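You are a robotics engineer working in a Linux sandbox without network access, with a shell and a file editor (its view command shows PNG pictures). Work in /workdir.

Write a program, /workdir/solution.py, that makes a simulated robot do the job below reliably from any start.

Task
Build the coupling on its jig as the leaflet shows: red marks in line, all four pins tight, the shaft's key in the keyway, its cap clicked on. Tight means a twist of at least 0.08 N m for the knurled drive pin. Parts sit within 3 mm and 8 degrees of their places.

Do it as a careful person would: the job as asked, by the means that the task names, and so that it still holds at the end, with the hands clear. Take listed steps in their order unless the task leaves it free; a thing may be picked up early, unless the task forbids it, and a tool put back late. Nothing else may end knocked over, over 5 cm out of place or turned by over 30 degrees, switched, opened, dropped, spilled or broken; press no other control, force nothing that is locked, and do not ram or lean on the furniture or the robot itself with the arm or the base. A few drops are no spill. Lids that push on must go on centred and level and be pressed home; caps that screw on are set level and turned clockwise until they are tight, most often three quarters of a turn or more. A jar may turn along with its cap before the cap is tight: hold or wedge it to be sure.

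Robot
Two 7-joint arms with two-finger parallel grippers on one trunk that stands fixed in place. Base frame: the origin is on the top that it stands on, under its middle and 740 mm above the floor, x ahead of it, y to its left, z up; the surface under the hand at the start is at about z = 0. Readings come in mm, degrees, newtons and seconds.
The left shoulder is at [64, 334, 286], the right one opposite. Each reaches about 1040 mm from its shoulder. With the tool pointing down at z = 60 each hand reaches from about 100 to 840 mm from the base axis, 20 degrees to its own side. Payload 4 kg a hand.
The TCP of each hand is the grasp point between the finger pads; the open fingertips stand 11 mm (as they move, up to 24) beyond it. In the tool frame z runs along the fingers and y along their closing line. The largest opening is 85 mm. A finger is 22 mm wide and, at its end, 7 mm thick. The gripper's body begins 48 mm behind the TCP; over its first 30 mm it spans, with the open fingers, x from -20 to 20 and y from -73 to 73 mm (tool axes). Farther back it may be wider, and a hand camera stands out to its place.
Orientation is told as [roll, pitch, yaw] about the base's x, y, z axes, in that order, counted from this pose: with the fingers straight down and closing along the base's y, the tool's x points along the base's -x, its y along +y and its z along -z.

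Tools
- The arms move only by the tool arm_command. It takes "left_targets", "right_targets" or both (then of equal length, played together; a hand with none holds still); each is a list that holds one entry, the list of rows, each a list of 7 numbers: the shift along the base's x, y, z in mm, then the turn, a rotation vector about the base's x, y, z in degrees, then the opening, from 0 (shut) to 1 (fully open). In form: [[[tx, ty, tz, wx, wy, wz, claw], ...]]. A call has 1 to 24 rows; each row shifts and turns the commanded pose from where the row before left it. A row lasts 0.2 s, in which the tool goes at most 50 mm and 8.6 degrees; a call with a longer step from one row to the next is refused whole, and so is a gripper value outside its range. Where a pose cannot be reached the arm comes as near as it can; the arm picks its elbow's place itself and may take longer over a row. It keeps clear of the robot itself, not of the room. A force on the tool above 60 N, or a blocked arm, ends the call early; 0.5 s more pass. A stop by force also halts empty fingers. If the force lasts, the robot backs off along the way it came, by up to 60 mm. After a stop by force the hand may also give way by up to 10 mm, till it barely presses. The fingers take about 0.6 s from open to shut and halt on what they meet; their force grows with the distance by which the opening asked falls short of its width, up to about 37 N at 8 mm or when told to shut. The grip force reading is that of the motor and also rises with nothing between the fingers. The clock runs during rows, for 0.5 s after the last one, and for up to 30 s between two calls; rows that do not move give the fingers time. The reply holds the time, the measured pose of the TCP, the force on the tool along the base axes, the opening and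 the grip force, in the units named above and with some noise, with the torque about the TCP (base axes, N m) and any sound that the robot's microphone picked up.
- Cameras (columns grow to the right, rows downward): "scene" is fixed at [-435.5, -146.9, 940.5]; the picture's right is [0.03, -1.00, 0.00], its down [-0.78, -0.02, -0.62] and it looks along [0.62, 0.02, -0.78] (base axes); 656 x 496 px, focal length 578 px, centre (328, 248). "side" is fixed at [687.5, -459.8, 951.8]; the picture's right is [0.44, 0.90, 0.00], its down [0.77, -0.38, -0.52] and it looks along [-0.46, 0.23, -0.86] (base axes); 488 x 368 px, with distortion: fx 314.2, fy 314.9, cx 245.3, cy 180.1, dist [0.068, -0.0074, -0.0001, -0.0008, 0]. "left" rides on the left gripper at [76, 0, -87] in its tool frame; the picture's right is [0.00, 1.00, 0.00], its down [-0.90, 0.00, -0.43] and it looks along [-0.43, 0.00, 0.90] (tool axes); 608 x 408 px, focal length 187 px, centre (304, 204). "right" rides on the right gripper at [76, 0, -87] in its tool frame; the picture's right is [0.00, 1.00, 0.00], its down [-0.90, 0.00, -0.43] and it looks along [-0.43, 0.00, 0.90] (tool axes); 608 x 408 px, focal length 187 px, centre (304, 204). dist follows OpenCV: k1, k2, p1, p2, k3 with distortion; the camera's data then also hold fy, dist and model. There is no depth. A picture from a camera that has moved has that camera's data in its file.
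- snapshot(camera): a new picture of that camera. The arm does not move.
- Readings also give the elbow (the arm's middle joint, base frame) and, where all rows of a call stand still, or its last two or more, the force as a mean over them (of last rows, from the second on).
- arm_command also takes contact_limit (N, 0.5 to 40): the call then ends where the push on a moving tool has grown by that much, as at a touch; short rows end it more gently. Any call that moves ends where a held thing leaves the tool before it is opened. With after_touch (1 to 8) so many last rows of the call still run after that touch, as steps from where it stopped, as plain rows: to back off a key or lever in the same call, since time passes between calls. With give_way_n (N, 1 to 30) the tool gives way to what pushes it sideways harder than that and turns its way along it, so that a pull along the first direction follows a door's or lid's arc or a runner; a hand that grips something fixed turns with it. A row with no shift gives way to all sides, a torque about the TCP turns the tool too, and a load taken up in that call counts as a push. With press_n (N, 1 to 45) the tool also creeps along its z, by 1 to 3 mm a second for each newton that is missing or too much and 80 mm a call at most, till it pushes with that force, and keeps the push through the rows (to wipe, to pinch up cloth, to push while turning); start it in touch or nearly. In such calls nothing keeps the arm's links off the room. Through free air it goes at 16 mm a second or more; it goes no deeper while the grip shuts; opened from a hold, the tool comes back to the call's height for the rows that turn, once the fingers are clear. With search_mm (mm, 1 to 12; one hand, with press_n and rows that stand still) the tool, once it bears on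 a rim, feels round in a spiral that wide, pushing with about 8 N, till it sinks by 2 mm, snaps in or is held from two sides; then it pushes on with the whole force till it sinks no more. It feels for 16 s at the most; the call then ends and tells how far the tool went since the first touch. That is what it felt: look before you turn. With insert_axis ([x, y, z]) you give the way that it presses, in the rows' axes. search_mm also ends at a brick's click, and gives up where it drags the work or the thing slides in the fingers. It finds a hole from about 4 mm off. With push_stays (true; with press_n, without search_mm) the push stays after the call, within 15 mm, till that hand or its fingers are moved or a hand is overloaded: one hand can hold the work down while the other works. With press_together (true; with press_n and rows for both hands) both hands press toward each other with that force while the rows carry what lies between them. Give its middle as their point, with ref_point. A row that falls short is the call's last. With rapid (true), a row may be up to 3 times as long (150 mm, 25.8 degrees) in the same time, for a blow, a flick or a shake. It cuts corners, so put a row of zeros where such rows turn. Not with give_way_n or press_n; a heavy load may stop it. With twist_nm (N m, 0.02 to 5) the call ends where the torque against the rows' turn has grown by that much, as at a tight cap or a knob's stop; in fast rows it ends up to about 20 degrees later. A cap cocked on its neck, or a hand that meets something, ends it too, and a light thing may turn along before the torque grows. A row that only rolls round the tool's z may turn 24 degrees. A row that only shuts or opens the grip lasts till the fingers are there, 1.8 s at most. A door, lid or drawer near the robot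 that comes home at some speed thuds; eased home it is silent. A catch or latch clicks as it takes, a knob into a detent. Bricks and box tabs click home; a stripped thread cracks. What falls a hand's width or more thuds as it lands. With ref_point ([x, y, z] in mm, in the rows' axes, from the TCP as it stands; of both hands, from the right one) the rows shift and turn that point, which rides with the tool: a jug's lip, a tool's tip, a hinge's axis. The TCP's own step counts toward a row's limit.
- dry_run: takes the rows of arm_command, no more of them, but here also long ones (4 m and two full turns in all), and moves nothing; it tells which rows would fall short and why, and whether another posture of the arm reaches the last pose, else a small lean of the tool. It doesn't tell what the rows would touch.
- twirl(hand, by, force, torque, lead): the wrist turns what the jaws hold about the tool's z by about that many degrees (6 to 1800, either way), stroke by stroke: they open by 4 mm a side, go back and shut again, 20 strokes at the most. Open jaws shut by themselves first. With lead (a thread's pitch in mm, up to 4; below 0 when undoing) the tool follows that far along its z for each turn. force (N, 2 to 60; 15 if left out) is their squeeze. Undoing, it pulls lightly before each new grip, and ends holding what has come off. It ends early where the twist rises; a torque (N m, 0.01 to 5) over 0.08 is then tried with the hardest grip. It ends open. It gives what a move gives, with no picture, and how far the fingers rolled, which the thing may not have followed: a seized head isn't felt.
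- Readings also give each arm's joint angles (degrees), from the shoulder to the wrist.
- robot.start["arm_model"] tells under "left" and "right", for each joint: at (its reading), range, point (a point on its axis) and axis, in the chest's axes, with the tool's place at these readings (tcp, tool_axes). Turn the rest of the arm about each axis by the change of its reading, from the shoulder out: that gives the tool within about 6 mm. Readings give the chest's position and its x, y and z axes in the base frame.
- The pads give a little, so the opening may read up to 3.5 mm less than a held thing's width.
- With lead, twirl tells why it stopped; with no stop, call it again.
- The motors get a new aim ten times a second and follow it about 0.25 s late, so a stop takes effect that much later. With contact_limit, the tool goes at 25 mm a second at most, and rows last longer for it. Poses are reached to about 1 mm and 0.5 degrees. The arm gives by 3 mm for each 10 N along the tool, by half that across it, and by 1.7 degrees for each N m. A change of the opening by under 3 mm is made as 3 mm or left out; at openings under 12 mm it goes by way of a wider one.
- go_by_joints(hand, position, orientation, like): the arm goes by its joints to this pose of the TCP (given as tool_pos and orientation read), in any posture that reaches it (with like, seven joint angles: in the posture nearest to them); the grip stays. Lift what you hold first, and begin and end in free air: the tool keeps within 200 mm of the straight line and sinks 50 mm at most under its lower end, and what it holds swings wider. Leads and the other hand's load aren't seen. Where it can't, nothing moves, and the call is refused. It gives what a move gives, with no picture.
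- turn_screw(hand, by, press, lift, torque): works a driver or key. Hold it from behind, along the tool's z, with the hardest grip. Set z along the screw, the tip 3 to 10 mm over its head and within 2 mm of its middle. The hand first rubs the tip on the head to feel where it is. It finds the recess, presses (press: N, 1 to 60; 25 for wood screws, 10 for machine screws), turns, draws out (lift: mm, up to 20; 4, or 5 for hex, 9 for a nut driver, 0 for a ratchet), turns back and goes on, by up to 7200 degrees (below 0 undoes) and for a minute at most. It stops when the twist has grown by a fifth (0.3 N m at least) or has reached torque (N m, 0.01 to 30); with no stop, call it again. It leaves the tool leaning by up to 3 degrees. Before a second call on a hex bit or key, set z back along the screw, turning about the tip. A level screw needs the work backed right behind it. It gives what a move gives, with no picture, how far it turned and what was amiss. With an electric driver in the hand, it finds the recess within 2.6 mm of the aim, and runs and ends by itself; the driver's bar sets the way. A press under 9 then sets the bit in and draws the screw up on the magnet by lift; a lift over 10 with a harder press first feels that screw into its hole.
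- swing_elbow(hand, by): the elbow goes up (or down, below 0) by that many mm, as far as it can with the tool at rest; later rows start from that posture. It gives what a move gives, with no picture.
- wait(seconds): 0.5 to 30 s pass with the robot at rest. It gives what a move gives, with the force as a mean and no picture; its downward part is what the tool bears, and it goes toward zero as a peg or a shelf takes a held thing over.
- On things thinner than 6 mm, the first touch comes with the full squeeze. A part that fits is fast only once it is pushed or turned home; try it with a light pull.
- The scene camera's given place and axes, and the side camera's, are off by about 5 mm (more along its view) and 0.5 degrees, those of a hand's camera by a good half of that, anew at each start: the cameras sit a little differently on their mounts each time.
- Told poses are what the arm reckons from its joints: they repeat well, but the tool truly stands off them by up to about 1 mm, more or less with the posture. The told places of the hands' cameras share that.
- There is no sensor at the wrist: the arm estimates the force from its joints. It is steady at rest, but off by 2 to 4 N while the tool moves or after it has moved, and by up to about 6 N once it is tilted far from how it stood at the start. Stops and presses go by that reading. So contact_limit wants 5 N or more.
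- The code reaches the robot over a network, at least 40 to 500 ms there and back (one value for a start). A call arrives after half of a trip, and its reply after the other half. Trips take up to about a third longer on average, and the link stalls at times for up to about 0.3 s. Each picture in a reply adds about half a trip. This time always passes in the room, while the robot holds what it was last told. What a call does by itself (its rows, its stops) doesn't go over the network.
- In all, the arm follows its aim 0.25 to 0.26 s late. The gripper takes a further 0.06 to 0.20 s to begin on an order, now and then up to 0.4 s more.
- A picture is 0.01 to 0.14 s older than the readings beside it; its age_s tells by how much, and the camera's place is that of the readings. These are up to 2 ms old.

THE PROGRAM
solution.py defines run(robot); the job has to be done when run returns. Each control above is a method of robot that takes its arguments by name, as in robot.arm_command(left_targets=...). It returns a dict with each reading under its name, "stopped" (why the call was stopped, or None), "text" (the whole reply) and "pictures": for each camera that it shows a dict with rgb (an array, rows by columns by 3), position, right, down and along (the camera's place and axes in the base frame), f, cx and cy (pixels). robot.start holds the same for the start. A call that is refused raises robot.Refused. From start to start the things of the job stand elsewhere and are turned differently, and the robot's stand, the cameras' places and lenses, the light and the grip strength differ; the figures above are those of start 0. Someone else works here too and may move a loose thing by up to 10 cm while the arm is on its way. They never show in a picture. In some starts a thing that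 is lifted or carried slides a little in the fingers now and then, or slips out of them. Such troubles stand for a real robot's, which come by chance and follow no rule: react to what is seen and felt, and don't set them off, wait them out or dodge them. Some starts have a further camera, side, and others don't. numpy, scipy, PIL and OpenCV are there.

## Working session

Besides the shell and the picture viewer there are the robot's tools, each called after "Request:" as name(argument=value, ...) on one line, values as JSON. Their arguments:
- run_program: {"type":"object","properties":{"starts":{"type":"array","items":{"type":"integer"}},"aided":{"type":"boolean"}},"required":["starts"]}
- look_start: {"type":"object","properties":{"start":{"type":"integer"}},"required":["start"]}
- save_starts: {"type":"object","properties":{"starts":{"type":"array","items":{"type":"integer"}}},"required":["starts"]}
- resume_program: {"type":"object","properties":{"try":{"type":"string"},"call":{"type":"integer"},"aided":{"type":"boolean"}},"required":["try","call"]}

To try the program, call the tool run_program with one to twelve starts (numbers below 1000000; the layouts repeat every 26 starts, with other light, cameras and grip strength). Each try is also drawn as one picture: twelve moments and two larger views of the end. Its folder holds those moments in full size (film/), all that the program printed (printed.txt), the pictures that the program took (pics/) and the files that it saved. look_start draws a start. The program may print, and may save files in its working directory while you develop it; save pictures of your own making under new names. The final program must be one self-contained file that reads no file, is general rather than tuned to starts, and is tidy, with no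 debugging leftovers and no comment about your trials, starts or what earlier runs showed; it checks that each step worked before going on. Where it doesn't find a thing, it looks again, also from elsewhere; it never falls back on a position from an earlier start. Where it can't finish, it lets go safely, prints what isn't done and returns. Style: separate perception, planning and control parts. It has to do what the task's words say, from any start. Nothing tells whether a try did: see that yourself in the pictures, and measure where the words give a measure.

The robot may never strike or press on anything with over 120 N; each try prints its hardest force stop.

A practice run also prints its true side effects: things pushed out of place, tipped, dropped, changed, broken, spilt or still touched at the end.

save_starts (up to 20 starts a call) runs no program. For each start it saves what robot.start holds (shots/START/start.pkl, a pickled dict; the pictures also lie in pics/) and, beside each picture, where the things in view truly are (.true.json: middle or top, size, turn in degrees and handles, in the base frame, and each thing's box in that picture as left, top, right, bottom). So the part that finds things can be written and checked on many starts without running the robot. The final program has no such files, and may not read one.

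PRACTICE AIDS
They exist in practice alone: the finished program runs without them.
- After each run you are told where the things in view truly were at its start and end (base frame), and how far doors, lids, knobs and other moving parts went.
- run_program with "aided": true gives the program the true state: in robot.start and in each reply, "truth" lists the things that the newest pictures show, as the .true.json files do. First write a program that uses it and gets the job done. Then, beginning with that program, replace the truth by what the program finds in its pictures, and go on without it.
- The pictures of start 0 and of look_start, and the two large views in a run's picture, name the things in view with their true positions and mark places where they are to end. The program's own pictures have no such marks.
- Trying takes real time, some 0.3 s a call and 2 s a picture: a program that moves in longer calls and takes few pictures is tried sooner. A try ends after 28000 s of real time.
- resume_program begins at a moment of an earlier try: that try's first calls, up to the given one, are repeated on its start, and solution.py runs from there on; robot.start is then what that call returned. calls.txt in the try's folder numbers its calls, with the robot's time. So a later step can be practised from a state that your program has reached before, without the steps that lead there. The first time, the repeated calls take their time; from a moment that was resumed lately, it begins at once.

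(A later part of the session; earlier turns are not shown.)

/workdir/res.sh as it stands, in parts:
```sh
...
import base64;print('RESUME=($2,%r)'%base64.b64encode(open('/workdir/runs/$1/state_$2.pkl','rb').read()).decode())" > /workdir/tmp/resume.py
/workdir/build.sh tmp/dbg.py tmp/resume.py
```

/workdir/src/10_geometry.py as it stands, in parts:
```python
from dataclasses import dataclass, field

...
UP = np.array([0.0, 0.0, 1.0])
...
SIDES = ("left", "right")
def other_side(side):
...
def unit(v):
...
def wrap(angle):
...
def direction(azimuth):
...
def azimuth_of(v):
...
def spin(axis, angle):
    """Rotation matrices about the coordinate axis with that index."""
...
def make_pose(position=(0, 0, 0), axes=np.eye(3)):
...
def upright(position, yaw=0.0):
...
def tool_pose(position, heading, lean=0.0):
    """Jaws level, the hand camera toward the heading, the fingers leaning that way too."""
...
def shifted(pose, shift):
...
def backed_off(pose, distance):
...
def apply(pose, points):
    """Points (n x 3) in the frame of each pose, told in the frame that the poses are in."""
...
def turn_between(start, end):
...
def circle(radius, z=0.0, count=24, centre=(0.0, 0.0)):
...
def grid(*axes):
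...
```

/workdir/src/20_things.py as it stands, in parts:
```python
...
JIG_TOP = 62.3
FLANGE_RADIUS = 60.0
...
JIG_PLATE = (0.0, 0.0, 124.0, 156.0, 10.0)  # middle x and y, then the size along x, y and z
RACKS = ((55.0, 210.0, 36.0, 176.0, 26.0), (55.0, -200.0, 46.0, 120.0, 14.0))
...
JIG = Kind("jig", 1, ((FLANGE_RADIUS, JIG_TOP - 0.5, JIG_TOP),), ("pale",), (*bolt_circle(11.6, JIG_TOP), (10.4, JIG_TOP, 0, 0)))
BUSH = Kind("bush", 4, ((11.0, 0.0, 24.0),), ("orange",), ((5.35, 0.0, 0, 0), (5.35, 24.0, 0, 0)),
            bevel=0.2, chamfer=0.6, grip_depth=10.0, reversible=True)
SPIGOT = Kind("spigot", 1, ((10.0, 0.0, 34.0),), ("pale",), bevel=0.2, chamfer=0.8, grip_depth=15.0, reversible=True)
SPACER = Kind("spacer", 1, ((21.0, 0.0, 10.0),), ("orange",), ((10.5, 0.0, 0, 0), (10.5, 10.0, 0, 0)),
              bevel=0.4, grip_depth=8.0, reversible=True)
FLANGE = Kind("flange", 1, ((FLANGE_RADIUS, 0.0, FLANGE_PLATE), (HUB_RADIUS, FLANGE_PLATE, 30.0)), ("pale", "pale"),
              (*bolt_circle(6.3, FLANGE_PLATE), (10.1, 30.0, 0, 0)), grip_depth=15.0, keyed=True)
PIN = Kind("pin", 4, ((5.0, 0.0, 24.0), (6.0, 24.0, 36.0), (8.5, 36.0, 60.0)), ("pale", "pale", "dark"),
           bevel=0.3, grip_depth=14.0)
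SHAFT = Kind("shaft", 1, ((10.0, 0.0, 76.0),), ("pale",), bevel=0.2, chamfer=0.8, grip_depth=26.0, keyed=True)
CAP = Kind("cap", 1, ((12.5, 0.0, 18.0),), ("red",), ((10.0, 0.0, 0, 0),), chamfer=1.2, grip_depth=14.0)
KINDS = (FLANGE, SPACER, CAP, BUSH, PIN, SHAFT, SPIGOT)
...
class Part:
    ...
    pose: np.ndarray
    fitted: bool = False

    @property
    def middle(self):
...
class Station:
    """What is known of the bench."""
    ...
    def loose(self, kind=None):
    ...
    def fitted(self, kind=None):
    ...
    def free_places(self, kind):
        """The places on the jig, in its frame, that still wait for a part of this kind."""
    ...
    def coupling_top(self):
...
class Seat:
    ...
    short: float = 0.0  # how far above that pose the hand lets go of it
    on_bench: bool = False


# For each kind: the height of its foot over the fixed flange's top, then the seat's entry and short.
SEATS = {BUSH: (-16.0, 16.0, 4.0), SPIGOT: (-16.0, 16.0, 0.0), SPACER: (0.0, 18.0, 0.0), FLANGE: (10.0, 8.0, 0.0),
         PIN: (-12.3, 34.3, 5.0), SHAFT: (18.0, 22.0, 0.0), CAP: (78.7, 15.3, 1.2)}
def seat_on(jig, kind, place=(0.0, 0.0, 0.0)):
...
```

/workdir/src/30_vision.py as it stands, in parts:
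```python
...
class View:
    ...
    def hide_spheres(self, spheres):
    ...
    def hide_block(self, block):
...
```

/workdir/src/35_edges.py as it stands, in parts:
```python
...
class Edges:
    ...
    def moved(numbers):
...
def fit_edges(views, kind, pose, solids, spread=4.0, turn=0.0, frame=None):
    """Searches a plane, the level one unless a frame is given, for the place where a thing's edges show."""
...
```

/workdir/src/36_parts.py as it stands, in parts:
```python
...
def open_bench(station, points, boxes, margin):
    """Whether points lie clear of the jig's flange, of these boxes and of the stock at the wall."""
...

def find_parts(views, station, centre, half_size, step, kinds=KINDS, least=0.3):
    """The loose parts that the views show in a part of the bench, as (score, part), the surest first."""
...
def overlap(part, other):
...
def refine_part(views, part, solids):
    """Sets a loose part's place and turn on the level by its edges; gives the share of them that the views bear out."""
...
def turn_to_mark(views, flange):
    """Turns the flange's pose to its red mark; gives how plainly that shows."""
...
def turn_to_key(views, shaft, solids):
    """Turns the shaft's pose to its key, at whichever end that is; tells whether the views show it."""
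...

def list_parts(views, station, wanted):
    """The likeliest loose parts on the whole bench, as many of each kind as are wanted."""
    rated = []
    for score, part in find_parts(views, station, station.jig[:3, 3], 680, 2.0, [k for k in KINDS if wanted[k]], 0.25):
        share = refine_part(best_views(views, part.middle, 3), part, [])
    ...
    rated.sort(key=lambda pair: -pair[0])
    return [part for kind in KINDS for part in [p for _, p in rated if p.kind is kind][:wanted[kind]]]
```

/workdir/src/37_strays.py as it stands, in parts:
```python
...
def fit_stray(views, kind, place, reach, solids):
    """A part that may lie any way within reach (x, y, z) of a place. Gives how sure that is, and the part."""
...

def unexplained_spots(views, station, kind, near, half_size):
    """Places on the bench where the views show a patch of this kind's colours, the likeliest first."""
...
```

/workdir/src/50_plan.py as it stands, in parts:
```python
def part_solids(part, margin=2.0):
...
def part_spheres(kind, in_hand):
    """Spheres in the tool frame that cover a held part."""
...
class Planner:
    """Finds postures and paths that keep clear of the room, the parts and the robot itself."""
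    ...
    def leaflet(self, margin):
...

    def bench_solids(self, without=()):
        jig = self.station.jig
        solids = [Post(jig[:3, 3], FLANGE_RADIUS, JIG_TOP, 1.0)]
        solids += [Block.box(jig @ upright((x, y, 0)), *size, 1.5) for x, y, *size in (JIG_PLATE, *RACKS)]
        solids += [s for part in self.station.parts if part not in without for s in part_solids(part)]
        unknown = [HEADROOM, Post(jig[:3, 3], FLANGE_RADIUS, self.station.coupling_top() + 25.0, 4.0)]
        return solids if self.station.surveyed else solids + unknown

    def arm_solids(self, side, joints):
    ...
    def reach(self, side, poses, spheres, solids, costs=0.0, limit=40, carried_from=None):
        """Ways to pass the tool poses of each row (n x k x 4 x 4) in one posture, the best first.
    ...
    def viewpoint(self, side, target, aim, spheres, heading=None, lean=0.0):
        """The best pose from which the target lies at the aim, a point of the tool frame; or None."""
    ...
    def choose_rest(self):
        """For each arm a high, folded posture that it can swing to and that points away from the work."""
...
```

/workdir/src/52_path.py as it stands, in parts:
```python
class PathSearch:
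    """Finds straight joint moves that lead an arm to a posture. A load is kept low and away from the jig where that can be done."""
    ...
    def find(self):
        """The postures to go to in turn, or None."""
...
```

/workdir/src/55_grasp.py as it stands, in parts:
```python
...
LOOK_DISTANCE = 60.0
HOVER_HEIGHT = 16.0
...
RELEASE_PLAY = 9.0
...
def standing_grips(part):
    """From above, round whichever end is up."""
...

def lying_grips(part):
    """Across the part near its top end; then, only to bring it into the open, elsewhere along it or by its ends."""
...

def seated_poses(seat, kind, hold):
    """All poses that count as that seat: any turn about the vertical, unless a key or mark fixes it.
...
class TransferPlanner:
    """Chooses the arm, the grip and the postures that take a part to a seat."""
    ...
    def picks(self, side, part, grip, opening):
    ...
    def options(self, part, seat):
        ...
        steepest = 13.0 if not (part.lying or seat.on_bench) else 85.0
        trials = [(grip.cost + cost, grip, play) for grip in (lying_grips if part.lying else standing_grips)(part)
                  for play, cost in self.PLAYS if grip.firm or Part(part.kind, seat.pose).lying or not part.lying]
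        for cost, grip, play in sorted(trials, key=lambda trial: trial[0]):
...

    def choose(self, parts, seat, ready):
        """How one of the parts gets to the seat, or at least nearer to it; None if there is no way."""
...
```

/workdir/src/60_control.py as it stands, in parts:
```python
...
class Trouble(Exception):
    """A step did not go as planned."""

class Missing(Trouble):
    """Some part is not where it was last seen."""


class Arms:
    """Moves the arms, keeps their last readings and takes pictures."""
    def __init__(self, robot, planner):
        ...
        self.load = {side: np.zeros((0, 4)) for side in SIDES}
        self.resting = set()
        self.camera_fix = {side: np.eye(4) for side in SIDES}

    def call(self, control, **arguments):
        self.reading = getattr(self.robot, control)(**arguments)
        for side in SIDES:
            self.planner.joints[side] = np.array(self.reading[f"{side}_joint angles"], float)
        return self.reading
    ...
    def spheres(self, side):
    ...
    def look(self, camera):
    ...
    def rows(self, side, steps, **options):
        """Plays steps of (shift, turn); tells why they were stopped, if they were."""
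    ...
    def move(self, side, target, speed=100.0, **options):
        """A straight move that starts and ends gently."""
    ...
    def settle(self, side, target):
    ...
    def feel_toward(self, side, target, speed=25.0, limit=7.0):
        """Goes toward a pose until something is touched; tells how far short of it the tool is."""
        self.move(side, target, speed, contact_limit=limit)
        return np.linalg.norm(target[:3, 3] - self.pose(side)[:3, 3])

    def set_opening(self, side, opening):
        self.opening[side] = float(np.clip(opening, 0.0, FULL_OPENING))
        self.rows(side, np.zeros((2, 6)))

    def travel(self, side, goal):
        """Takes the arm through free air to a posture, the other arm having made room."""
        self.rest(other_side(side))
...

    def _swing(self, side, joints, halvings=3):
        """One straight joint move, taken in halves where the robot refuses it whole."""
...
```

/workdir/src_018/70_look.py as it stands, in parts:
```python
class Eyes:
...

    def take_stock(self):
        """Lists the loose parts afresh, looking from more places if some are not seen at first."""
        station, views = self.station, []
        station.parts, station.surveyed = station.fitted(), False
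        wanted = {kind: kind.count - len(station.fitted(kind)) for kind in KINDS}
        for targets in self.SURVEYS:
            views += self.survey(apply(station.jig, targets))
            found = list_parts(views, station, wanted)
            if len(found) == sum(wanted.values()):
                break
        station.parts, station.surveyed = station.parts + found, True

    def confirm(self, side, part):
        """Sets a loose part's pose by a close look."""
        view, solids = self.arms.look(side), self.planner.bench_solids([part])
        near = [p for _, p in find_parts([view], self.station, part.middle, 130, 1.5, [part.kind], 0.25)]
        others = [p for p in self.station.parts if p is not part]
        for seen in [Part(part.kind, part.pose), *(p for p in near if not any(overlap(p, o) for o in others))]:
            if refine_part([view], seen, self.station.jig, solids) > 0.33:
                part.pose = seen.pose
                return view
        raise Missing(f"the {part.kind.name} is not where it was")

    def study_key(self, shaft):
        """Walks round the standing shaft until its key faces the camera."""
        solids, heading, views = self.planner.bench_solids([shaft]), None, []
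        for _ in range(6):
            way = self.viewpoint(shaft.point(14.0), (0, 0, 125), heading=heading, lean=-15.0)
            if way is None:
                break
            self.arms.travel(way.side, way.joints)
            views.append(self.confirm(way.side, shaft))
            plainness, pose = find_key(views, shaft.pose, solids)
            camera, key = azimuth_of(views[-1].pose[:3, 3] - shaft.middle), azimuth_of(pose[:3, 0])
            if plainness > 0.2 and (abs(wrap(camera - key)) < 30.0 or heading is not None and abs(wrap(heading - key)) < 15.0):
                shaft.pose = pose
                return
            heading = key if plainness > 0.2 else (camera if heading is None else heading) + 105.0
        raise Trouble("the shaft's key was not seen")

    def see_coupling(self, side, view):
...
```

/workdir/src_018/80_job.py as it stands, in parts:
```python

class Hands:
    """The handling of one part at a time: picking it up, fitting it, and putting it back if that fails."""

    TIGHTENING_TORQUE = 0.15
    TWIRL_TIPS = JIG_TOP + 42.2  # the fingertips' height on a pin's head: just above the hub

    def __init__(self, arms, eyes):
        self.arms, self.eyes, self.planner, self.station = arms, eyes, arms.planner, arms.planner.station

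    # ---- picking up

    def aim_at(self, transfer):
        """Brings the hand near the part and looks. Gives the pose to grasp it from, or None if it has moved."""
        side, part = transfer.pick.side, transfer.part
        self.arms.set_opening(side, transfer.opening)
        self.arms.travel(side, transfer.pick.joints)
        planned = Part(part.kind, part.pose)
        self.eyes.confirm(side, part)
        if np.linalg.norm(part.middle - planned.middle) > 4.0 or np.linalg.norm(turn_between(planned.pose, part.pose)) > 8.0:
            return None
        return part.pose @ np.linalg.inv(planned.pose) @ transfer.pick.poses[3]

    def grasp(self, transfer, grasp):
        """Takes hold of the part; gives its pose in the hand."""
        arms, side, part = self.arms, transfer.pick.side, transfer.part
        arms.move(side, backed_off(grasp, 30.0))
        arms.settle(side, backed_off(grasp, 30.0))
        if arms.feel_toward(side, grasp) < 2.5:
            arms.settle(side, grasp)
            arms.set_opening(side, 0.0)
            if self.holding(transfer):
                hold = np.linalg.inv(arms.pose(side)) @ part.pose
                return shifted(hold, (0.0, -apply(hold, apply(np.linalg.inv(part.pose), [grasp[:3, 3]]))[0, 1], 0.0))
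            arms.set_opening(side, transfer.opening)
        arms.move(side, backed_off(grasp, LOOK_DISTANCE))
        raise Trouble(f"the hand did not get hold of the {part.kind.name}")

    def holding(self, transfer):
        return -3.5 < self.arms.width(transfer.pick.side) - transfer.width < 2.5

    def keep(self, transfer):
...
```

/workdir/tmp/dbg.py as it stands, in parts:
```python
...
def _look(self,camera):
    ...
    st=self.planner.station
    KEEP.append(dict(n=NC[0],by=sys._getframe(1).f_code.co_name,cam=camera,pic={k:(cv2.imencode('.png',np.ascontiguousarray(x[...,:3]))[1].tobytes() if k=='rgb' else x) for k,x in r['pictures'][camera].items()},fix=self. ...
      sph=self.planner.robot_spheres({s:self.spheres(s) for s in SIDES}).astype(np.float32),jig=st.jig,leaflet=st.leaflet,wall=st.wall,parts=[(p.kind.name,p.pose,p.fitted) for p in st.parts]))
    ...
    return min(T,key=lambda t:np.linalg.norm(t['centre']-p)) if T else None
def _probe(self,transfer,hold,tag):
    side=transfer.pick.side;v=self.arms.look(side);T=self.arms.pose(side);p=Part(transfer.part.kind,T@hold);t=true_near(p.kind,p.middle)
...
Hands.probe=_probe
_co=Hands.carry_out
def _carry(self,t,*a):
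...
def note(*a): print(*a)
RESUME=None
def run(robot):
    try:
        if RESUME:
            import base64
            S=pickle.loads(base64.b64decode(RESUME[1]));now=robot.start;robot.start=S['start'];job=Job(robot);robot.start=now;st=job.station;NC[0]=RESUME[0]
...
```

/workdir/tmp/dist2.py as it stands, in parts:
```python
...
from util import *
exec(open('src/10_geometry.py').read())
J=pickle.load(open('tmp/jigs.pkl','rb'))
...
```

View /workdir/tmp/a.png

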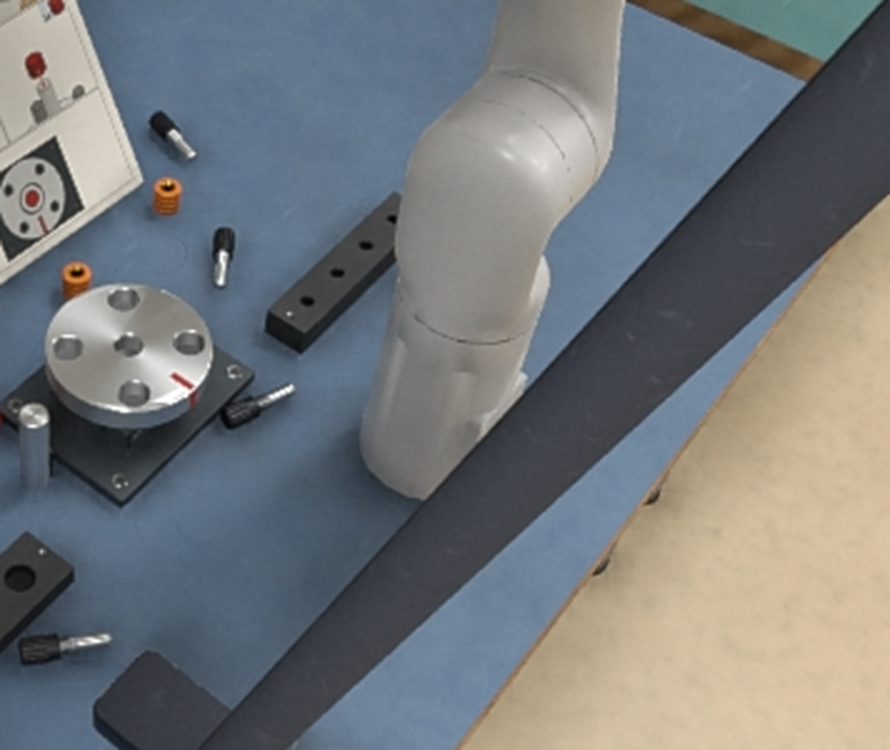

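```bash
cd /workdir && python3 - <<'EOF'
def sub(path,old,new,count=1):
    s=open(path).read();assert s.count(old)>=1,(path,old);open(path,'w').write(s.replace(old,new,count))
sub('src/55_grasp.py','''def lying_grips(part):''','''def lying_grips(part):''')
sub('src/55_grasp.py','''def seated_poses(seat''','''def grips_for(part):
    return lying_grips(part) if part.lying else standing_grips(part)


def seated_poses(seat''')
sub('src/55_grasp.py','''for grip in (lying_grips if part.lying else standing_grips)(part)
''','''for grip in grips_for(part)
''')
sub('src/55_grasp.py','''    def choose(self, parts, seat, ready):''','''    def hemmed_in(self, part):
        """Whether the hand would find no room at the part once the flange and the pins are on the jig."""
        station, listed = self.station, self.station.parts
        station.parts = [Part(kind, seat_on(station.jig, kind, place).pose) for kind in (FLANGE, PIN)
                         for place in station.free_places(kind)]
        self.known_picks = {}
        room = any(self.picks(side, part, grip, grip.width + 12.0) for grip in grips_for(part) for side in SIDES)
        station.parts, self.known_picks = listed, {}
        return not room

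    def choose(self, parts, seat, ready):''')

s=open('src/60_control.py').read()
s=s.replace('''class Missing(Trouble):
    """Some part is not where it was last seen."""


''','')
s=s.replace('''        self.resting = set()
''','''        self.resting = set()
        self.sounds = []
''')
s=s.replace('''        for side in SIDES:
            self.planner.joints[side] = np.array''','''        self.sounds += [line for line in self.reading["text"].splitlines() if line.startswith("heard")]
        for side in SIDES:
            self.planner.joints[side] = np.array''')
s=s.replace('''        """Goes toward a pose until something is touched; tells how far short of it the tool is."""
        self.move(side, target, speed, contact_limit=limit)
        return np.linalg.norm(target[:3, 3] - self.pose(side)[:3, 3])
''','''        """Goes toward a pose until something is touched; tells how far short of it the tool is.

        The force reading drifts while the arm moves, so a first stop is tried once more."""
        for _ in range(2):
            self.move(side, target, speed, contact_limit=limit)
            short = np.linalg.norm(target[:3, 3] - self.pose(side)[:3, 3])
            if short < 2.5 or self.width(side) < 2.0:
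                break
        return short
''')
a=s.index('    def travel(');b=s.index('    def _swing')
s=s[:a]+'''    def find_way(self, side, start, goal):
        """The postures that lead from one to another with the most clearance to be had, or None."""
        hand, load = hand_spheres(self.width(side)), self.load[side]
        searches = (PathSearch(self.planner, side, start, goal, hand, load, clearance).find()
                    for clearance in ((9.0, 4.0) if len(load) else (20.0, 10.0, 4.0)))
        return next((path for path in searches if path is not None), None)

    def travel(self, side, goal, path=None):
        """Takes the arm through free air to a posture, the other arm having made room."""
        self.rest(other_side(side))
        self.resting.discard(side)
        self._travel_alone(side, goal, path)

    def rest(self, side):
        if side not in self.resting:
            self._travel_alone(side, self.planner.rest[side])
            self.resting.add(side)

    def _travel_alone(self, side, goal, path=None):
        for _ in range(3):
            path = path or self.find_way(side, self.planner.joints[side], goal)
            if path is not None and all(self._swing(side, joints) for joints in path):
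                return
            path = None
        raise Trouble(f"no clear way for the {side} arm")

'''+s[b:]
open('src/60_control.py','w').write(s)

s=open('src/70_look.py').read()
s=s[:s.index('    def take_stock')]+'''    def take_stock(self):
        """Lists the loose parts, looking from more places if some are not seen at first."""
        station, views = self.station, []
        for targets in self.SURVEYS:
            views += self.survey(apply(station.jig, targets))
            found = list_parts(views, station)
            if len(found) == sum(kind.count for kind in KINDS):
                break
        level = [part for part in found if open_bench(station, apply(part.pose, part.kind.length * grid([0], [0], [0, 0.5, 1])),
                                                      (JIG_PLATE, *RACKS), 0.0).all()]
        station.parts = level[:]
        for part in found:
            if part not in level and not self.inspect(part.kind, part.middle):
                station.lost.append(part)
        for kind in KINDS:
            unseen = kind.count - sum(part.kind is kind for part in found)
            station.lost += [Part(kind, station.jig) for _ in range(unseen)]
        station.surveyed = True

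    def look_round(self, target, distance):
        """Close views of a point from all sides, by one arm as far as it can."""
        views, sides = [], SIDES
        for heading in (0.0, 90.0, 180.0, 270.0):
            way = self.viewpoint(target, (0, 0, distance), sides, heading, -10.0)
            if way:
                views.append(self.look_from(way))
                sides = [way.side]
        return views

    def inspect(self, kind, place):
        """Looks closely for a part that lies about a place in any way, and lists it; tells whether it is there."""
        views = self.look_round(place * (1, 1, 0) + 12.0 * UP, 90.0 + kind.radius)
        return self.list_stray(views, kind, place * (1, 1, 0) + 26.0 * UP, (24.0, 24.0, 24.0))

    def list_stray(self, views, kind, place, reach):
        station, solids = self.station, self.planner.known_solids() + [FLOOR]
        sureness, part = fit_stray(views, kind, place, reach, solids) if views else (0.0, None)
        if sureness < 0.16 or any(overlap(part, other) for other in station.loose()):
            return False
        if kind is SHAFT:
            turn_to_key(views, part, solids)
        settle_stray(views, part, solids)
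        station.parts.append(part)
        return True

    def list_seated(self, views, kind):
        """Lists a part that has dropped into a free seat of its own; tells whether there is one."""
        for place in self.station.free_places(kind) if views else ():
            part = Part(kind, seat_on(self.jig_as_seen[views[0].name], kind, place).resting)
            if shows_in_seat(views, part, self.planner.known_solids()):
                part.fitted = kind is not CAP and (kind is not FLANGE or self.marks_in_line(views, part))
                self.station.parts.append(part)
                return True
        return False

    def search(self, lost):
        """Looks for a part near where it was last seen, on the coupling, and then all over the bench."""
        station, kind, views, tried = self.station, lost.kind, [], []
        last, top = lost.middle * (1, 1, 0), station.jig[:3, 3] + station.coupling_top() * UP
        close = self.look_round(top, 110.0) if np.linalg.norm((last - top)[:2]) < 150.0 else []
        if self.list_seated(close, kind):
            return True
        for half_size, targets in ((260.0, last + circle(90.0, 0.0, 4)), *((800.0, apply(station.jig, t)) for t in self.SURVEYS)):
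            views += [hide_listed(view, station) for view in self.survey(targets)]
            for spot in unexplained_spots(views, station, kind, last, half_size) if views else ():
                if all(np.linalg.norm(spot - other) > 15.0 for other in tried):
                    tried.append(spot)
                    if self.inspect(kind, spot):
                        return True
            if self.list_stray(close, kind, top, (60.0, 60.0, 36.0)):
                return True
            close = []
        return False

    def find_lost(self):
        station = self.station
        while station.lost:
            station.surveyed = False
            found = self.search(station.lost[0])
            station.surveyed = True
            print(f"The {station.lost.pop(0).kind.name} was {'found again' if found else 'not found'}.")

    def confirm(self, side, part):
        """Sets a loose part's pose by a close look, which it gives."""
        station, view, solids = self.station, self.arms.look(side), self.planner.bench_solids([part])
        seen = Part(part.kind, part.pose)
        share = refine_part([view], seen, solids)
        if share < 0.55:
            others = [other for other in station.parts if other is not part]
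            for _, near in find_parts([view], station, part.middle, 130, 1.5, [part.kind], 0.25):
                if not any(overlap(near, other) for other in others):
                    near_share = refine_part([view], near, solids)
                    if near_share > share + 0.1:
                        share, seen = near_share, near
        if share < 0.36:
            station.parts.remove(part)
            station.lost.append(part)
            raise Trouble(f"the {part.kind.name} is not where it was")
        part.pose = seen.pose
        return view

    def study_key(self, shaft):
        """Walks round the standing shaft until its key faces the camera; tells whether the key was seen."""
        heading, seen = None, False
        for _ in range(6):
            way = self.viewpoint(shaft.middle - 24.0 * UP, (0, 0, 125), heading=heading, lean=-15.0)
            if way is None:
                break
            self.arms.travel(way.side, way.joints)
            view = self.confirm(way.side, shaft)
            camera = azimuth_of(view.pose[:3, 3] - shaft.middle)
            if turn_to_key([view], shaft, self.planner.bench_solids([shaft])):
                heading = azimuth_of(shaft.pose[:3, 0])
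                if seen or abs(wrap(camera - heading)) < 30.0:
                    return True
                seen = True
            elif seen:
                break
            else:
                heading = (camera if heading is None else heading) + 105.0
        return seen

    def marks_in_line(self, views, flange):
        """Sets the seated flange's turn by its red mark and its holes; tells whether it is in line with the jig's mark."""
        marked = Part(FLANGE, flange.pose)
        if turn_to_mark(views, marked) > 0.3:
            flange.pose = marked.pose
        refine_part(views, flange, [])
        return abs(wrap(azimuth_of(flange.pose[:3, 0]) - azimuth_of(self.station.jig[:3, 0]))) < 4.0

    def see_coupling(self, side):
        """The jig's frame as this arm's camera finds it now; once the flange is on, its holes are what counts."""
        view = self.arms.look(side)
        solids = [solid for part in self.station.fitted() if part.kind is not FLANGE for solid in part_solids(part, 0.5)]
        jig = self.jig_as_seen[side]
        for flange in self.station.fitted(FLANGE):
            guess = upright((*jig[:2, 3], flange.pose[2, 3]), azimuth_of(flange.pose[:3, 0]))
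            share, pose = fit_edges([view], FLANGE, guess, solids, 2.0, 15.0)
            flange.pose = pose if share > 0.4 else guess
            return shifted(flange.pose, -flange.pose[2, 3] * UP)
        share, pose = fit_edges([view], JIG, jig, solids, 2.0, 2.5)
        self.jig_as_seen[side] = pose if share > 0.4 else jig
        return self.jig_as_seen[side]
'''
open('src/70_look.py','w').write(s)

sub('src/50_plan.py','''    def bench_solids(self, without=()):
        jig = self.station.jig
        solids = [Post(jig[:3, 3], FLANGE_RADIUS, JIG_TOP, 1.0)]
        solids += [Block.box(jig @ upright((x, y, 0)), *size, 1.5) for x, y, *size in (JIG_PLATE, *RACKS)]
        solids += [s for part in self.station.parts if part not in without for s in part_solids(part)]
        unknown = [HEADROOM, Post(jig[:3, 3], FLANGE_RADIUS, self.station.coupling_top() + 25.0, 4.0)]
        return solids if self.station.surveyed else solids + unknown
''','''    def known_solids(self, without=()):
        jig = self.station.jig
        solids = [Post(jig[:3, 3], FLANGE_RADIUS, JIG_TOP, 1.0)]
        solids += [Block.box(jig @ upright((x, y, 0)), *size, 1.5) for x, y, *size in (JIG_PLATE, *RACKS)]
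        return solids + [s for part in self.station.parts if part not in without for s in part_solids(part)]

    def bench_solids(self, without=()):
        """What is known to stand on the bench, and the room that parts still to be found may take up."""
        unknown = [HEADROOM, Post(self.station.jig[:3, 3], FLANGE_RADIUS, self.station.coupling_top() + 25.0, 4.0)]
        return self.known_solids(without) + ([] if self.station.surveyed else unknown)
''')
sub('src/20_things.py','''    on_bench: bool = False

''','''    on_bench: bool = False

''')
sub('src/36_parts.py','''def list_parts(views, station, wanted):
    """The likeliest loose parts on the whole bench, as many of each kind as are wanted."""
    rated = []
    for score, part in find_parts(views, station, station.jig[:3, 3], 680, 2.0, [k for k in KINDS if wanted[k]], 0.25):''','''def list_parts(views, station):
    """The likeliest loose parts on the whole bench, as many of each kind as the coupling takes."""
    rated = []
    for score, part in find_parts(views, station, station.jig[:3, 3], 680, 2.0, KINDS, 0.25):''')
sub('src/36_parts.py','[:wanted[kind]]]','[:kind.count]]')
sub('src/36_parts.py','kinds=KINDS, least=0.3):','kinds, least):')
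sub('src/37_strays.py','''def unexplained_spots(''','''def settle_stray(views, part, solids):
    """Sets a part that nearly stands or lies on the bench exactly so."""
    kind, axis = part.kind, part.pose[:3, 2]
    if min(part.tilt, 180.0 - part.tilt) < 10.0 and abs(part.middle[2] - kind.length / 2) < 4.0:
        axis, height = np.sign(axis[2]) * UP, kind.length / 2
    elif abs(part.tilt - 90.0) < 4.0 and abs(part.middle[2] - kind.radius) < 2.5:
        axis, height = unit(axis * (1, 1, 0)), kind.radius
    else:
        return
    across = unit(np.cross(axis, part.pose[:3, 0]))
    part.pose = make_pose(part.middle * (1, 1, 0) + height * UP - kind.length / 2 * axis,
                          np.column_stack([np.cross(across, axis), across, axis]))
    refine_part(views, part, solids)


def shows_in_seat(views, part, solids):
    """Whether the views show a part in that pose on the jig, as far as it stands out."""
    share, _ = fit_edges(views, part.kind, part.pose, solids, 1.0)
    return share > 0.45


def hide_listed(view, station):
    """Blanks the jig and the listed parts out of a view, and gives it."""
    walls = [(*direction(azimuth), FLANGE_RADIUS) for azimuth in np.arange(0.0, 360.0, 30.0)]
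    view.hide_block(Block(station.jig, [*walls, (0, 0, 1, JIG_TOP), (0, 0, -1, -JIG_PLATE[4])], 1.0))
    for part in station.parts:
        view.hide_spheres(part_spheres(part.kind, part.pose))
    return view


def unexplained_spots(''')
sub('src/70_look.py','''seat_on(self.jig_as_seen[views[0].name], kind, place).resting)''','''seated_pose(self.jig_as_seen[views[0].name], kind, place))''')
open('src/20_things.py','a').write('''

def seated_pose(jig, kind, place):
    """Where a part comes to rest once it is let go; a pin stands on its thread until it is turned."""
    seat = seat_on(jig, kind, place)
    return shifted(seat.pose, seat.short * (kind is PIN) * UP)
''')

open('src/80_job.py','w').write('''

class Hands:
    """The handling of one part at a time: picking it up, fitting it, and putting it back if that fails."""

    TIGHTENING_TORQUE = 0.15
    TWIRL_TIPS = JIG_TOP + 42.2  # the fingertips' height on a pin's head: just above the hub

    def __init__(self, arms, eyes):
        self.arms, self.eyes, self.planner, self.station = arms, eyes, arms.planner, arms.planner.station

    # ---- picking up

    def aim_at(self, transfer):
        """Brings the hand near the part and looks. Gives the pose to grasp it from, or None if it has moved."""
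        part, planned = transfer.part, Part(transfer.part.kind, transfer.start)
        self.arms.set_opening(transfer.side, transfer.opening)
        self.arms.travel(transfer.side, transfer.pick.joints)
        self.eyes.confirm(transfer.side, part)
        if np.linalg.norm(part.middle - planned.middle) > 4.0 or np.linalg.norm(turn_between(planned.pose, part.pose)) > 8.0:
            return None
        return part.pose @ np.linalg.inv(planned.pose) @ transfer.pick.poses[3]

    def grasp(self, transfer, grasp):
        """Takes hold of the part; gives its pose in the hand, where the jaws have centred it."""
        arms, side, part = self.arms, transfer.side, transfer.part
        arms.move(side, backed_off(grasp, 30.0))
        arms.settle(side, backed_off(grasp, 30.0))
        if arms.feel_toward(side, grasp) < 2.5:
            arms.settle(side, grasp)
            arms.set_opening(side, 0.0)
            if self.holding(transfer):
                hold = np.linalg.inv(arms.pose(side)) @ part.pose
                return shifted(hold, (0.0, -apply(np.linalg.inv(arms.pose(side)), [grasp[:3, 3]])[0, 1], 0.0))
            arms.set_opening(side, transfer.opening)
        arms.move(side, backed_off(grasp, LOOK_DISTANCE))
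        raise Trouble(f"the hand did not get hold of the {part.kind.name}")

    def holding(self, transfer):
        return -3.5 < self.arms.width(transfer.side) - transfer.width < 2.5

    def keep(self, transfer):
        if not self.holding(transfer):
            raise Trouble(f"the {transfer.part.kind.name} slipped in the fingers")

    # ---- putting down

    def let_go(self, transfer):
        arms, side = self.arms, transfer.side
        arms.set_opening(side, min(arms.width(side), transfer.width + 3.0) + RELEASE_PLAY)
        arms.load[side] = np.zeros((0, 4))
        arms.move(side, backed_off(arms.pose(side), 50.0))

    def set_down(self, transfer, target):
        arms, side = self.arms, transfer.side
        arms.feel_toward(side, shifted(target, 12.0 * UP))
        arms.feel_toward(side, shifted(target, -0.5 * UP), 10.0, 6.0)
        if arms.width(side) < 4.0:
            raise Trouble(f"the {transfer.part.kind.name} slipped out of the hand")
        self.let_go(transfer)

    def insert(self, transfer, target):
        """Lowers the part into its seat, feeling for the hole if it meets the rim."""
        arms, side, seat = self.arms, transfer.side, transfer.seat
        depth = seat.entry - seat.short
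        above = shifted(target, (depth + 4.0) * UP)

        def height():
            self.keep(transfer)
            return arms.pose(side)[2, 3] - target[2, 3]

        if arms.feel_toward(side, above) < 2.5:
            arms.settle(side, above)
            self.keep(transfer)
            arms.feel_toward(side, shifted(target, -0.7 * UP), 10.0, 6.0)
        if height() > 2.5:
            arms.rows(side, np.zeros((8, 6)), press_n=9.0, insert_axis=[0, 0, -1], search_mm=5.0)
        if height() > (3.5 if transfer.part.kind is PIN else min(depth / 2, 8.0)):
            arms.move(side, shifted(arms.pose(side), (depth + HOVER_HEIGHT - height()) * UP), 40.0)
            raise Trouble(f"the {transfer.part.kind.name} did not go in")

    def click_on(self, side):
        """Presses the cap, which sits on the shaft, until it is heard to snap."""
        arms, start = self.arms, self.arms.pose(side)
        for depth in (5.0, 8.0, 11.0, None):
            if any("snap" in sound for sound in arms.sounds):
                push = max(arms.reading[f"{side}_wrist_force"][2] - 3.0, 0.0)
                arms.move(side, shifted(arms.pose(side), 0.3 * push * UP), 10.0)
                return
            if depth:
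                arms.move(side, shifted(start, -depth * UP), 5.0, contact_limit=32.0)
        arms.move(side, shifted(start, (SEATS[CAP][1] + HOVER_HEIGHT) * UP), 40.0)
        raise Trouble("the cap did not click")

    def fit(self, transfer, hold, place):
        """Puts the held part, which hovers over its seat, into it."""
        arms, side, part = self.arms, transfer.side, transfer.part
        base = self.eyes.see_coupling(side)
        seat = seat_on(base, part.kind, place)
        axes = base[:3, :3] @ self.station.jig[:3, :3].T @ transfer.place.poses[2][:3, :3]
        arms.sounds.clear()
        self.insert(transfer, make_pose(seat.pose[:3, 3] + seat.short * UP - axes @ hold[:3, 3], axes))
        if part.kind is CAP:
            self.click_on(side)
        self.let_go(transfer)
        part.pose = seated_pose(base, part.kind, place)
        part.fitted = part.kind is not FLANGE or self.eyes.marks_in_line([arms.look(side)], part)

    # ---- whole moves

    def carry_out(self, transfer, place=None):
        """Takes a part to a spot on the bench, or to that place on the jig."""
        arms, side, part = self.arms, transfer.side, transfer.part
        grasp = self.aim_at(transfer)
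        if grasp is None:
            return
        hold = self.grasp(transfer, grasp)
        self.station.parts.remove(part)
        arms.load[side] = part_spheres(part.kind, hold)
        lifted = shifted(grasp, transfer.pick.poses[5][:3, 3] - transfer.pick.poses[4][:3, 3])
        posture, _ = self.planner.models[side].follow(self.planner.joints[side], lifted)
        path = arms.find_way(side, posture, transfer.place.joints)
        if path is None:
            self.let_go(transfer)
            self.station.parts.append(part)
            raise Trouble(f"no clear way to carry the {part.kind.name}")
        try:
            arms.move(side, lifted)
            self.keep(transfer)
            arms.travel(side, transfer.place.joints, path)
            self.keep(transfer)
            if transfer.seat.on_bench:
                self.set_down(transfer, transfer.place.poses[2])
                part.pose = transfer.end
            else:
                self.fit(transfer, hold, place)
        except Trouble:
            self.take_back(transfer, hold, posture, grasp)
            raise
        self.station.parts.append(part)

    def take_back(self, transfer, hold, posture, grasp):
        """After a mishap: puts the part back where it was picked up, or else notes where it left the hand."""
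        arms, side, part = self.arms, transfer.side, transfer.part
        arms.call("wait", seconds=0.5)
        if arms.width(side) > 4.0:
            with suppress(Trouble):
                arms.travel(side, posture)
                self.set_down(transfer, grasp)
                self.station.parts.append(part)
                return
        if arms.width(side) > 4.0:
            lowest = (apply(arms.pose(side), arms.spheres(side)[:, :3])[:, 2] - arms.spheres(side)[:, 3]).min()
            arms.feel_toward(side, shifted(arms.pose(side), -lowest * UP))
        self.station.lost.append(Part(part.kind, arms.pose(side) @ hold))
        self.let_go(transfer)

    def tighten(self, pin):
        """Turns a pin that stands in its hole until it is tight."""
        arms, width = self.arms, 2 * PIN.radius
        grips = tool_pose((*pin.pose[:2, 3], self.TWIRL_TIPS + fingertip_reach(width)), np.arange(0.0, 360.0, 15.0))
        hand = hand_spheres(width + 10.0)
        swept = np.vstack([np.column_stack([hand[:, :3] @ spin(2, turn), hand[:, 3]]) for turn in range(0, 360, 30)])
        poses = np.stack([backed_off(grips, 50.0), grips], 1)
        ways = [way for side in SIDES for way in self.planner.reach(side, poses, [hand, swept], [])]
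        if not ways:
            raise Trouble("a pin is out of reach")
        way = min(ways, key=lambda way: way.cost + (way.joints[6] / 100) ** 2)
        side = way.side
        arms.set_opening(side, width + 10.0)
        arms.travel(side, way.joints)
        flange = Post(self.station.jig[:3, 3], FLANGE_RADIUS, JIG_TOP + 21.0, 0.0)
        share, pose = fit_edges([arms.look(side)], PIN, pin.pose, [flange], 3.0)
        if share > 0.3:
            pin.pose = pose
        tight = self.screw_in(side, (*pin.pose[:2, 3], way.poses[1][2, 3]))
        arms.set_opening(side, width + 10.0)
        arms.move(side, backed_off(arms.pose(side), 50.0))
        if not tight:
            raise Trouble("a pin did not come tight")
        pin.pose = shifted(pin.pose, -SEATS[PIN][2] * UP)

    def screw_in(self, side, spot):
        """Twirls what stands there; tells whether the twist reached the torque, and did so again on a fresh grip."""
        arms, stops = self.arms, 0
        for _ in range(10):
            if arms.feel_toward(side, tool_pose(spot, azimuth_of(arms.pose(side)[:3, 0]))) > 2.5:
                break
            stopped = arms.call("twirl", hand=side, by=360, force=15, torque=self.TIGHTENING_TORQUE)["stopped"]
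            if stopped and "torque" not in stopped:
                break
            stops = stops + 1 if stopped else 0
            if stops == 2:
                return True
        return False


class Job:
    """The leaflet's steps in their order, each tried again after a fresh look if it goes wrong."""

    ATTEMPTS = 6

    def __init__(self, robot):
        self.station = Station()
        self.planner = Planner(robot.start, self.station)
        self.transfers = TransferPlanner(self.planner)
        self.arms = Arms(robot, self.planner)
        self.eyes = Eyes(self.arms)
        self.hands = Hands(self.arms, self.eyes)
        self.steps = [("find the jig", self.find_jig),
                      ("find the parts", self.eyes.take_stock),
                      ("make room", self.make_room),
                      *((f"put in bush {k}", self.fit, BUSH, k) for k in (1, 2, 3, 4)),
                      ("put in the spigot", self.fit, SPIGOT),
                      ("put on the spacer", self.fit, SPACER),
                      ("put on the flange, red marks in line", self.fit, FLANGE),
                      *((f"put in pin {k}", self.fit, PIN, k) for k in (1, 2, 3, 4)),
                      *((f"tighten pin {k}", self.tighten, k) for k in (1, 2, 3, 4)),
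                      ("put in the shaft, key in the keyway", self.fit, SHAFT),
                      ("click on the cap", self.fit, CAP)]

    def find_jig(self):
        self.eyes.find_station()
        self.planner.choose_rest()

    def make_room(self):
        """Brings into the open what the hands could not get at beside the finished coupling."""
        for kind in (PIN, SHAFT, CAP) * 2:
            self.eyes.find_lost()
            for part in filter(self.transfers.hemmed_in, self.station.loose(kind)):
                seat = seat_on(self.station.jig, kind, self.station.free_places(kind)[0])
                transfer = self.transfers.choose([part], seat, lambda _: False)
                if transfer:
                    with suppress(Trouble):
                        self.hands.carry_out(transfer)

    def fit(self, kind, number=1):
        """Goes on until so many parts of a kind are on the jig."""
        station = self.station
        for _ in range(12):
            self.eyes.find_lost()
            if len(station.fitted(kind)) >= number:
                return
            parts, place = station.loose(kind), station.free_places(kind)[0]
            if not parts:
                station.lost.append(Part(kind, station.jig))
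                raise Trouble(f"no {kind.name} is in sight")
            known = kind is not SHAFT or not parts[0].at_rest or self.eyes.study_key(parts[0])
            transfer = self.transfers.choose(parts, seat_on(station.jig, kind, place), lambda part: known and part.at_rest)
            if transfer is None:
                station.parts.remove(parts[0])
                station.lost.append(parts[0])
                raise Trouble(f"no way to bring a {kind.name} to its place")
            try:
                self.hands.carry_out(transfer, place)
            except Trouble:
                self.transfers.failed_grasps.append(transfer.pick.poses[3])
                raise
        raise Trouble(f"the {kind.name} did not get to its place")

    def tighten(self, number):
        self.hands.tighten(self.station.fitted(PIN)[number - 1])

    def attempt(self, name, action, *arguments):
        for _ in range(self.ATTEMPTS):
            try:
                action(*arguments)
                return True
            except (Trouble, self.arms.robot.Refused) as trouble:
                print(f"{name}: {trouble}")
        return False

    def run(self):
        while self.steps and self.attempt(*self.steps[0]):
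            self.steps.pop(0)
        for side in sorted(self.planner.rest, key=self.arms.resting.__contains__):
            self.attempt(f"clear the {side} hand", self.arms.rest, side)
        print("Not done: " + "; ".join(step[0] for step in self.steps) if self.steps else "The coupling is built.")


def run(robot):
    Job(robot).run()
''')
sub('src/10_geometry.py','from dataclasses','from contextlib import suppress\nfrom dataclasses')
open('src/00_doc.py','w').write('''"""Builds the pin and bush coupling on its jig, following the leaflet.

The cameras find the jig and the loose parts. One arm at a time then looks at a part closely, picks it up, carries it
low over the bench and feels it into its seat. A part that has moved, slipped or fallen over is searched for, set
right on the bench and fitted afresh.
"""
''')
EOF
git -C /workdir status 2>/dev/null | head -1; cat build.sh
```

```text
#!/bin/bash
# usage: build.sh [extra files...]
cd /workdir; cat src/[0-8]*.py "$@" > solution.py
```

```bash
cd /workdir && grep -h twirl runs/01[5678]*/log.txt | grep -o "stopped: [^']*" | sort | uniq -c; python3 - <<'EOF'
def sub(path,old,new,count=1):
    s=open(path).read();assert s.count(old)>=1,(path,old);open(path,'w').write(s.replace(old,new,count))
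s=open('src/80_job.py').read()
a=s.index('    def screw_in');b=s.index('class Job')
s=s[:a]+'''    def screw_in(self, side, pin, height):
        """Twirls a pin; tells whether its thread has run out and the twist reaches the torque on grip after grip."""
        arms, stops = self.arms, 0
        for _ in range(10):
            if arms.feel_toward(side, tool_pose((*pin.pose[:2, 3], height), azimuth_of(arms.pose(side)[:3, 0]))) > 2.5:
                break
            reading = arms.call("twirl", hand=side, by=360, force=15, torque=self.TIGHTENING_TORQUE)
            pin.turned += reading["fingers rolled"]
            if reading["stopped"] and "torque" not in reading["stopped"]:
                break
            stops = stops + 1 if reading["stopped"] else 0
            if stops >= (2 if pin.turned > self.THREAD_TURN else 5):
                return True
        return False


'''+s[b:]
s=s.replace("self.screw_in(side, (*pin.pose[:2, 3], way.poses[1][2, 3]))","self.screw_in(side, pin, way.poses[1][2, 3])")
s=s.replace("    TIGHTENING_TORQUE = 0.15\n","    TIGHTENING_TORQUE = 0.15\n    THREAD_TURN = 900.0  # a pin turns at least so far before it is home\n")
open('src/80_job.py','w').write(s)
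sub('src/20_things.py','    fitted: bool = False\n','    fitted: bool = False\n    turned: float = 0.0  # how far it has been screwed in\n')

s=open('tmp/dbg.py').read()
a=s.index('def _probe');b=s.index('_co=Hands')
s=s[:a]+'''def against_truth(p):
    t=true_near(p.kind,p.middle)
    return f"err {(p.middle-t['centre']).round(1)} tilt {round(p.tilt)}/{t['tilt']}"+(f" yaw {round(wrap(t['yaw']-90-azimuth_of(p.pose[:3,0])))}" if p.kind.keyed and p.tilt<10 else '') if t else 'no truth'
_see=Eyes.see_coupling;HELD=[None]
def _seec(self,side):
    r=_see(self,side);t,hold=HELD[0];log('     in hand',against_truth(Part(t.part.kind,self.arms.pose(side)@hold)),'base',r[:2,3],round(azimuth_of(r[:3,0]),1));return r
Eyes.see_coupling=_seec
_gr=Hands.grasp
def _grasp(self,t,g):
    h=_gr(self,t,g);HELD[0]=t,h
    DROP[0]=None
    if RNG[0].random()<INJECT.get(t.part.kind.name,0) and DROPPED[0]<MAXDROPS: DROP[0]=RNG[0].random()**DROPBIAS
    return h
Hands.grasp=_grasp
INJECT={};DROP=[None];RNG=[np.random.default_rng(0)];DROPPED=[0];MAXDROPS=6;DROPBIAS=.5
_ta=Arms._travel_alone
def _travel(self,side,goal,path=None):
    if DROP[0] is None or not len(self.load[side]) or not path: return _ta(self,side,goal,path)
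    Q=np.array([self.planner.joints[side],*path]);L=np.r_[0,np.cumsum(np.abs(np.diff(Q,axis=0)).max(1))];x=min(DROP[0]*1.15,1)*L[-1];DROP[0]=None;DROPPED[0]+=1
    for q in [*Q[1:][L[1:]<x],np.array([np.interp(x,L,c) for c in Q.T])]: self._swing(side,q)
    self.set_opening(side,self.width(side)+8);self.call('wait',seconds=1.);self.set_opening(side,0)
    p=Part(HELD[0][0].part.kind,self.pose(side)@HELD[0][1])
    raise Trouble(f'INJECTED drop at {p.middle.round()} tilt {round(p.tilt)} from jig {round(np.linalg.norm((p.middle-self.planner.station.jig[:3,3])[:2]))}')
Arms._travel_alone=_travel
_fs=fit_stray
def fit_stray(views,kind,place,reach,solids):
    t=time.time();s,p=_fs(views,kind,place,reach,solids);log('     stray',kind.name,'at',place,[v.n for v in views],'sure %.2f'%s,p.middle,against_truth(p),'%.0fs'%(time.time()-t));return s,p
_us=unexplained_spots
def unexplained_spots(*a):
    r=_us(*a);log('     spots',r);return r
def shows_in_seat(views,part,solids,_f=shows_in_seat):
    r=_f(views,part,solids);log('     seat',part.kind.name,'%.2f'%fit_edges(views,part.kind,part.pose,solids,1.0)[0],r,against_truth(part));return r
def refine_part(views,part,solids,_f=refine_part):
    r=_f(views,part,solids)
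    if sys._getframe(1).f_code.co_name!='list_parts': log('     refine',part.kind.name,'%.2f'%r,against_truth(part))
    return r
'''+s[b:]
s=s.replace("RESUME=None\n","RESUME=None\n").replace("    try:\n        if RESUME:","    RNG[0]=np.random.default_rng(int(robot.start['pictures']['scene']['rgb'].sum()))\n    try:\n        if RESUME:")
s=s.replace("KEEP.append(dict(n=NC[0],","KEEP.append(dict(n=NC[0],width=self.width(camera),")
open('tmp/dbg.py','w').write(s)
EOF
./build.sh tmp/dbg.py && python3 -c "import ast;ast.parse(open('solution.py').read())" && cat > tmp/names.py <<'EOF'
import ast,sys,builtins
src=open('/workdir/solution.py').read();tree=ast.parse(src)
defined=set(dir(builtins));used={};attrs=set()
for n in ast.walk(tree):
    if isinstance(n,(ast.FunctionDef,ast.ClassDef)): defined.add(n.name)
    elif isinstance(n,ast.arg): defined.add(n.arg)
    elif isinstance(n,ast.alias): defined.add((n.asname or n.name).split('.')[0])
    elif isinstance(n,ast.ExceptHandler) and n.name: defined.add(n.name)
    elif isinstance(n,ast.Name):
        if isinstance(n.ctx,ast.Store): defined.add(n.id)
        else: used[n.id]=n.lineno
    elif isinstance(n,ast.Attribute) and isinstance(n.ctx,ast.Load): attrs.add(n.attr)
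print('undefined',{k:v for k,v in used.items() if k not in defined})
print('unused',sorted(k for k in defined-set(dir(builtins)) if k not in used and k not in attrs and not k.startswith('_')))
print('long',[i+1 for i,l in enumerate(src.split('\n')) if len(l)>130])
EOF
./build.sh && python3 tmp/names.py; ./build.sh tmp/dbg.py
```

```text
      1 stopped: the grip shut on nothing
    105 stopped: the twist at the wrist rose to the torque asked for
undefined {}
unused []
long [475, 741, 767, 1254, 1452, 1500, 1786]
```

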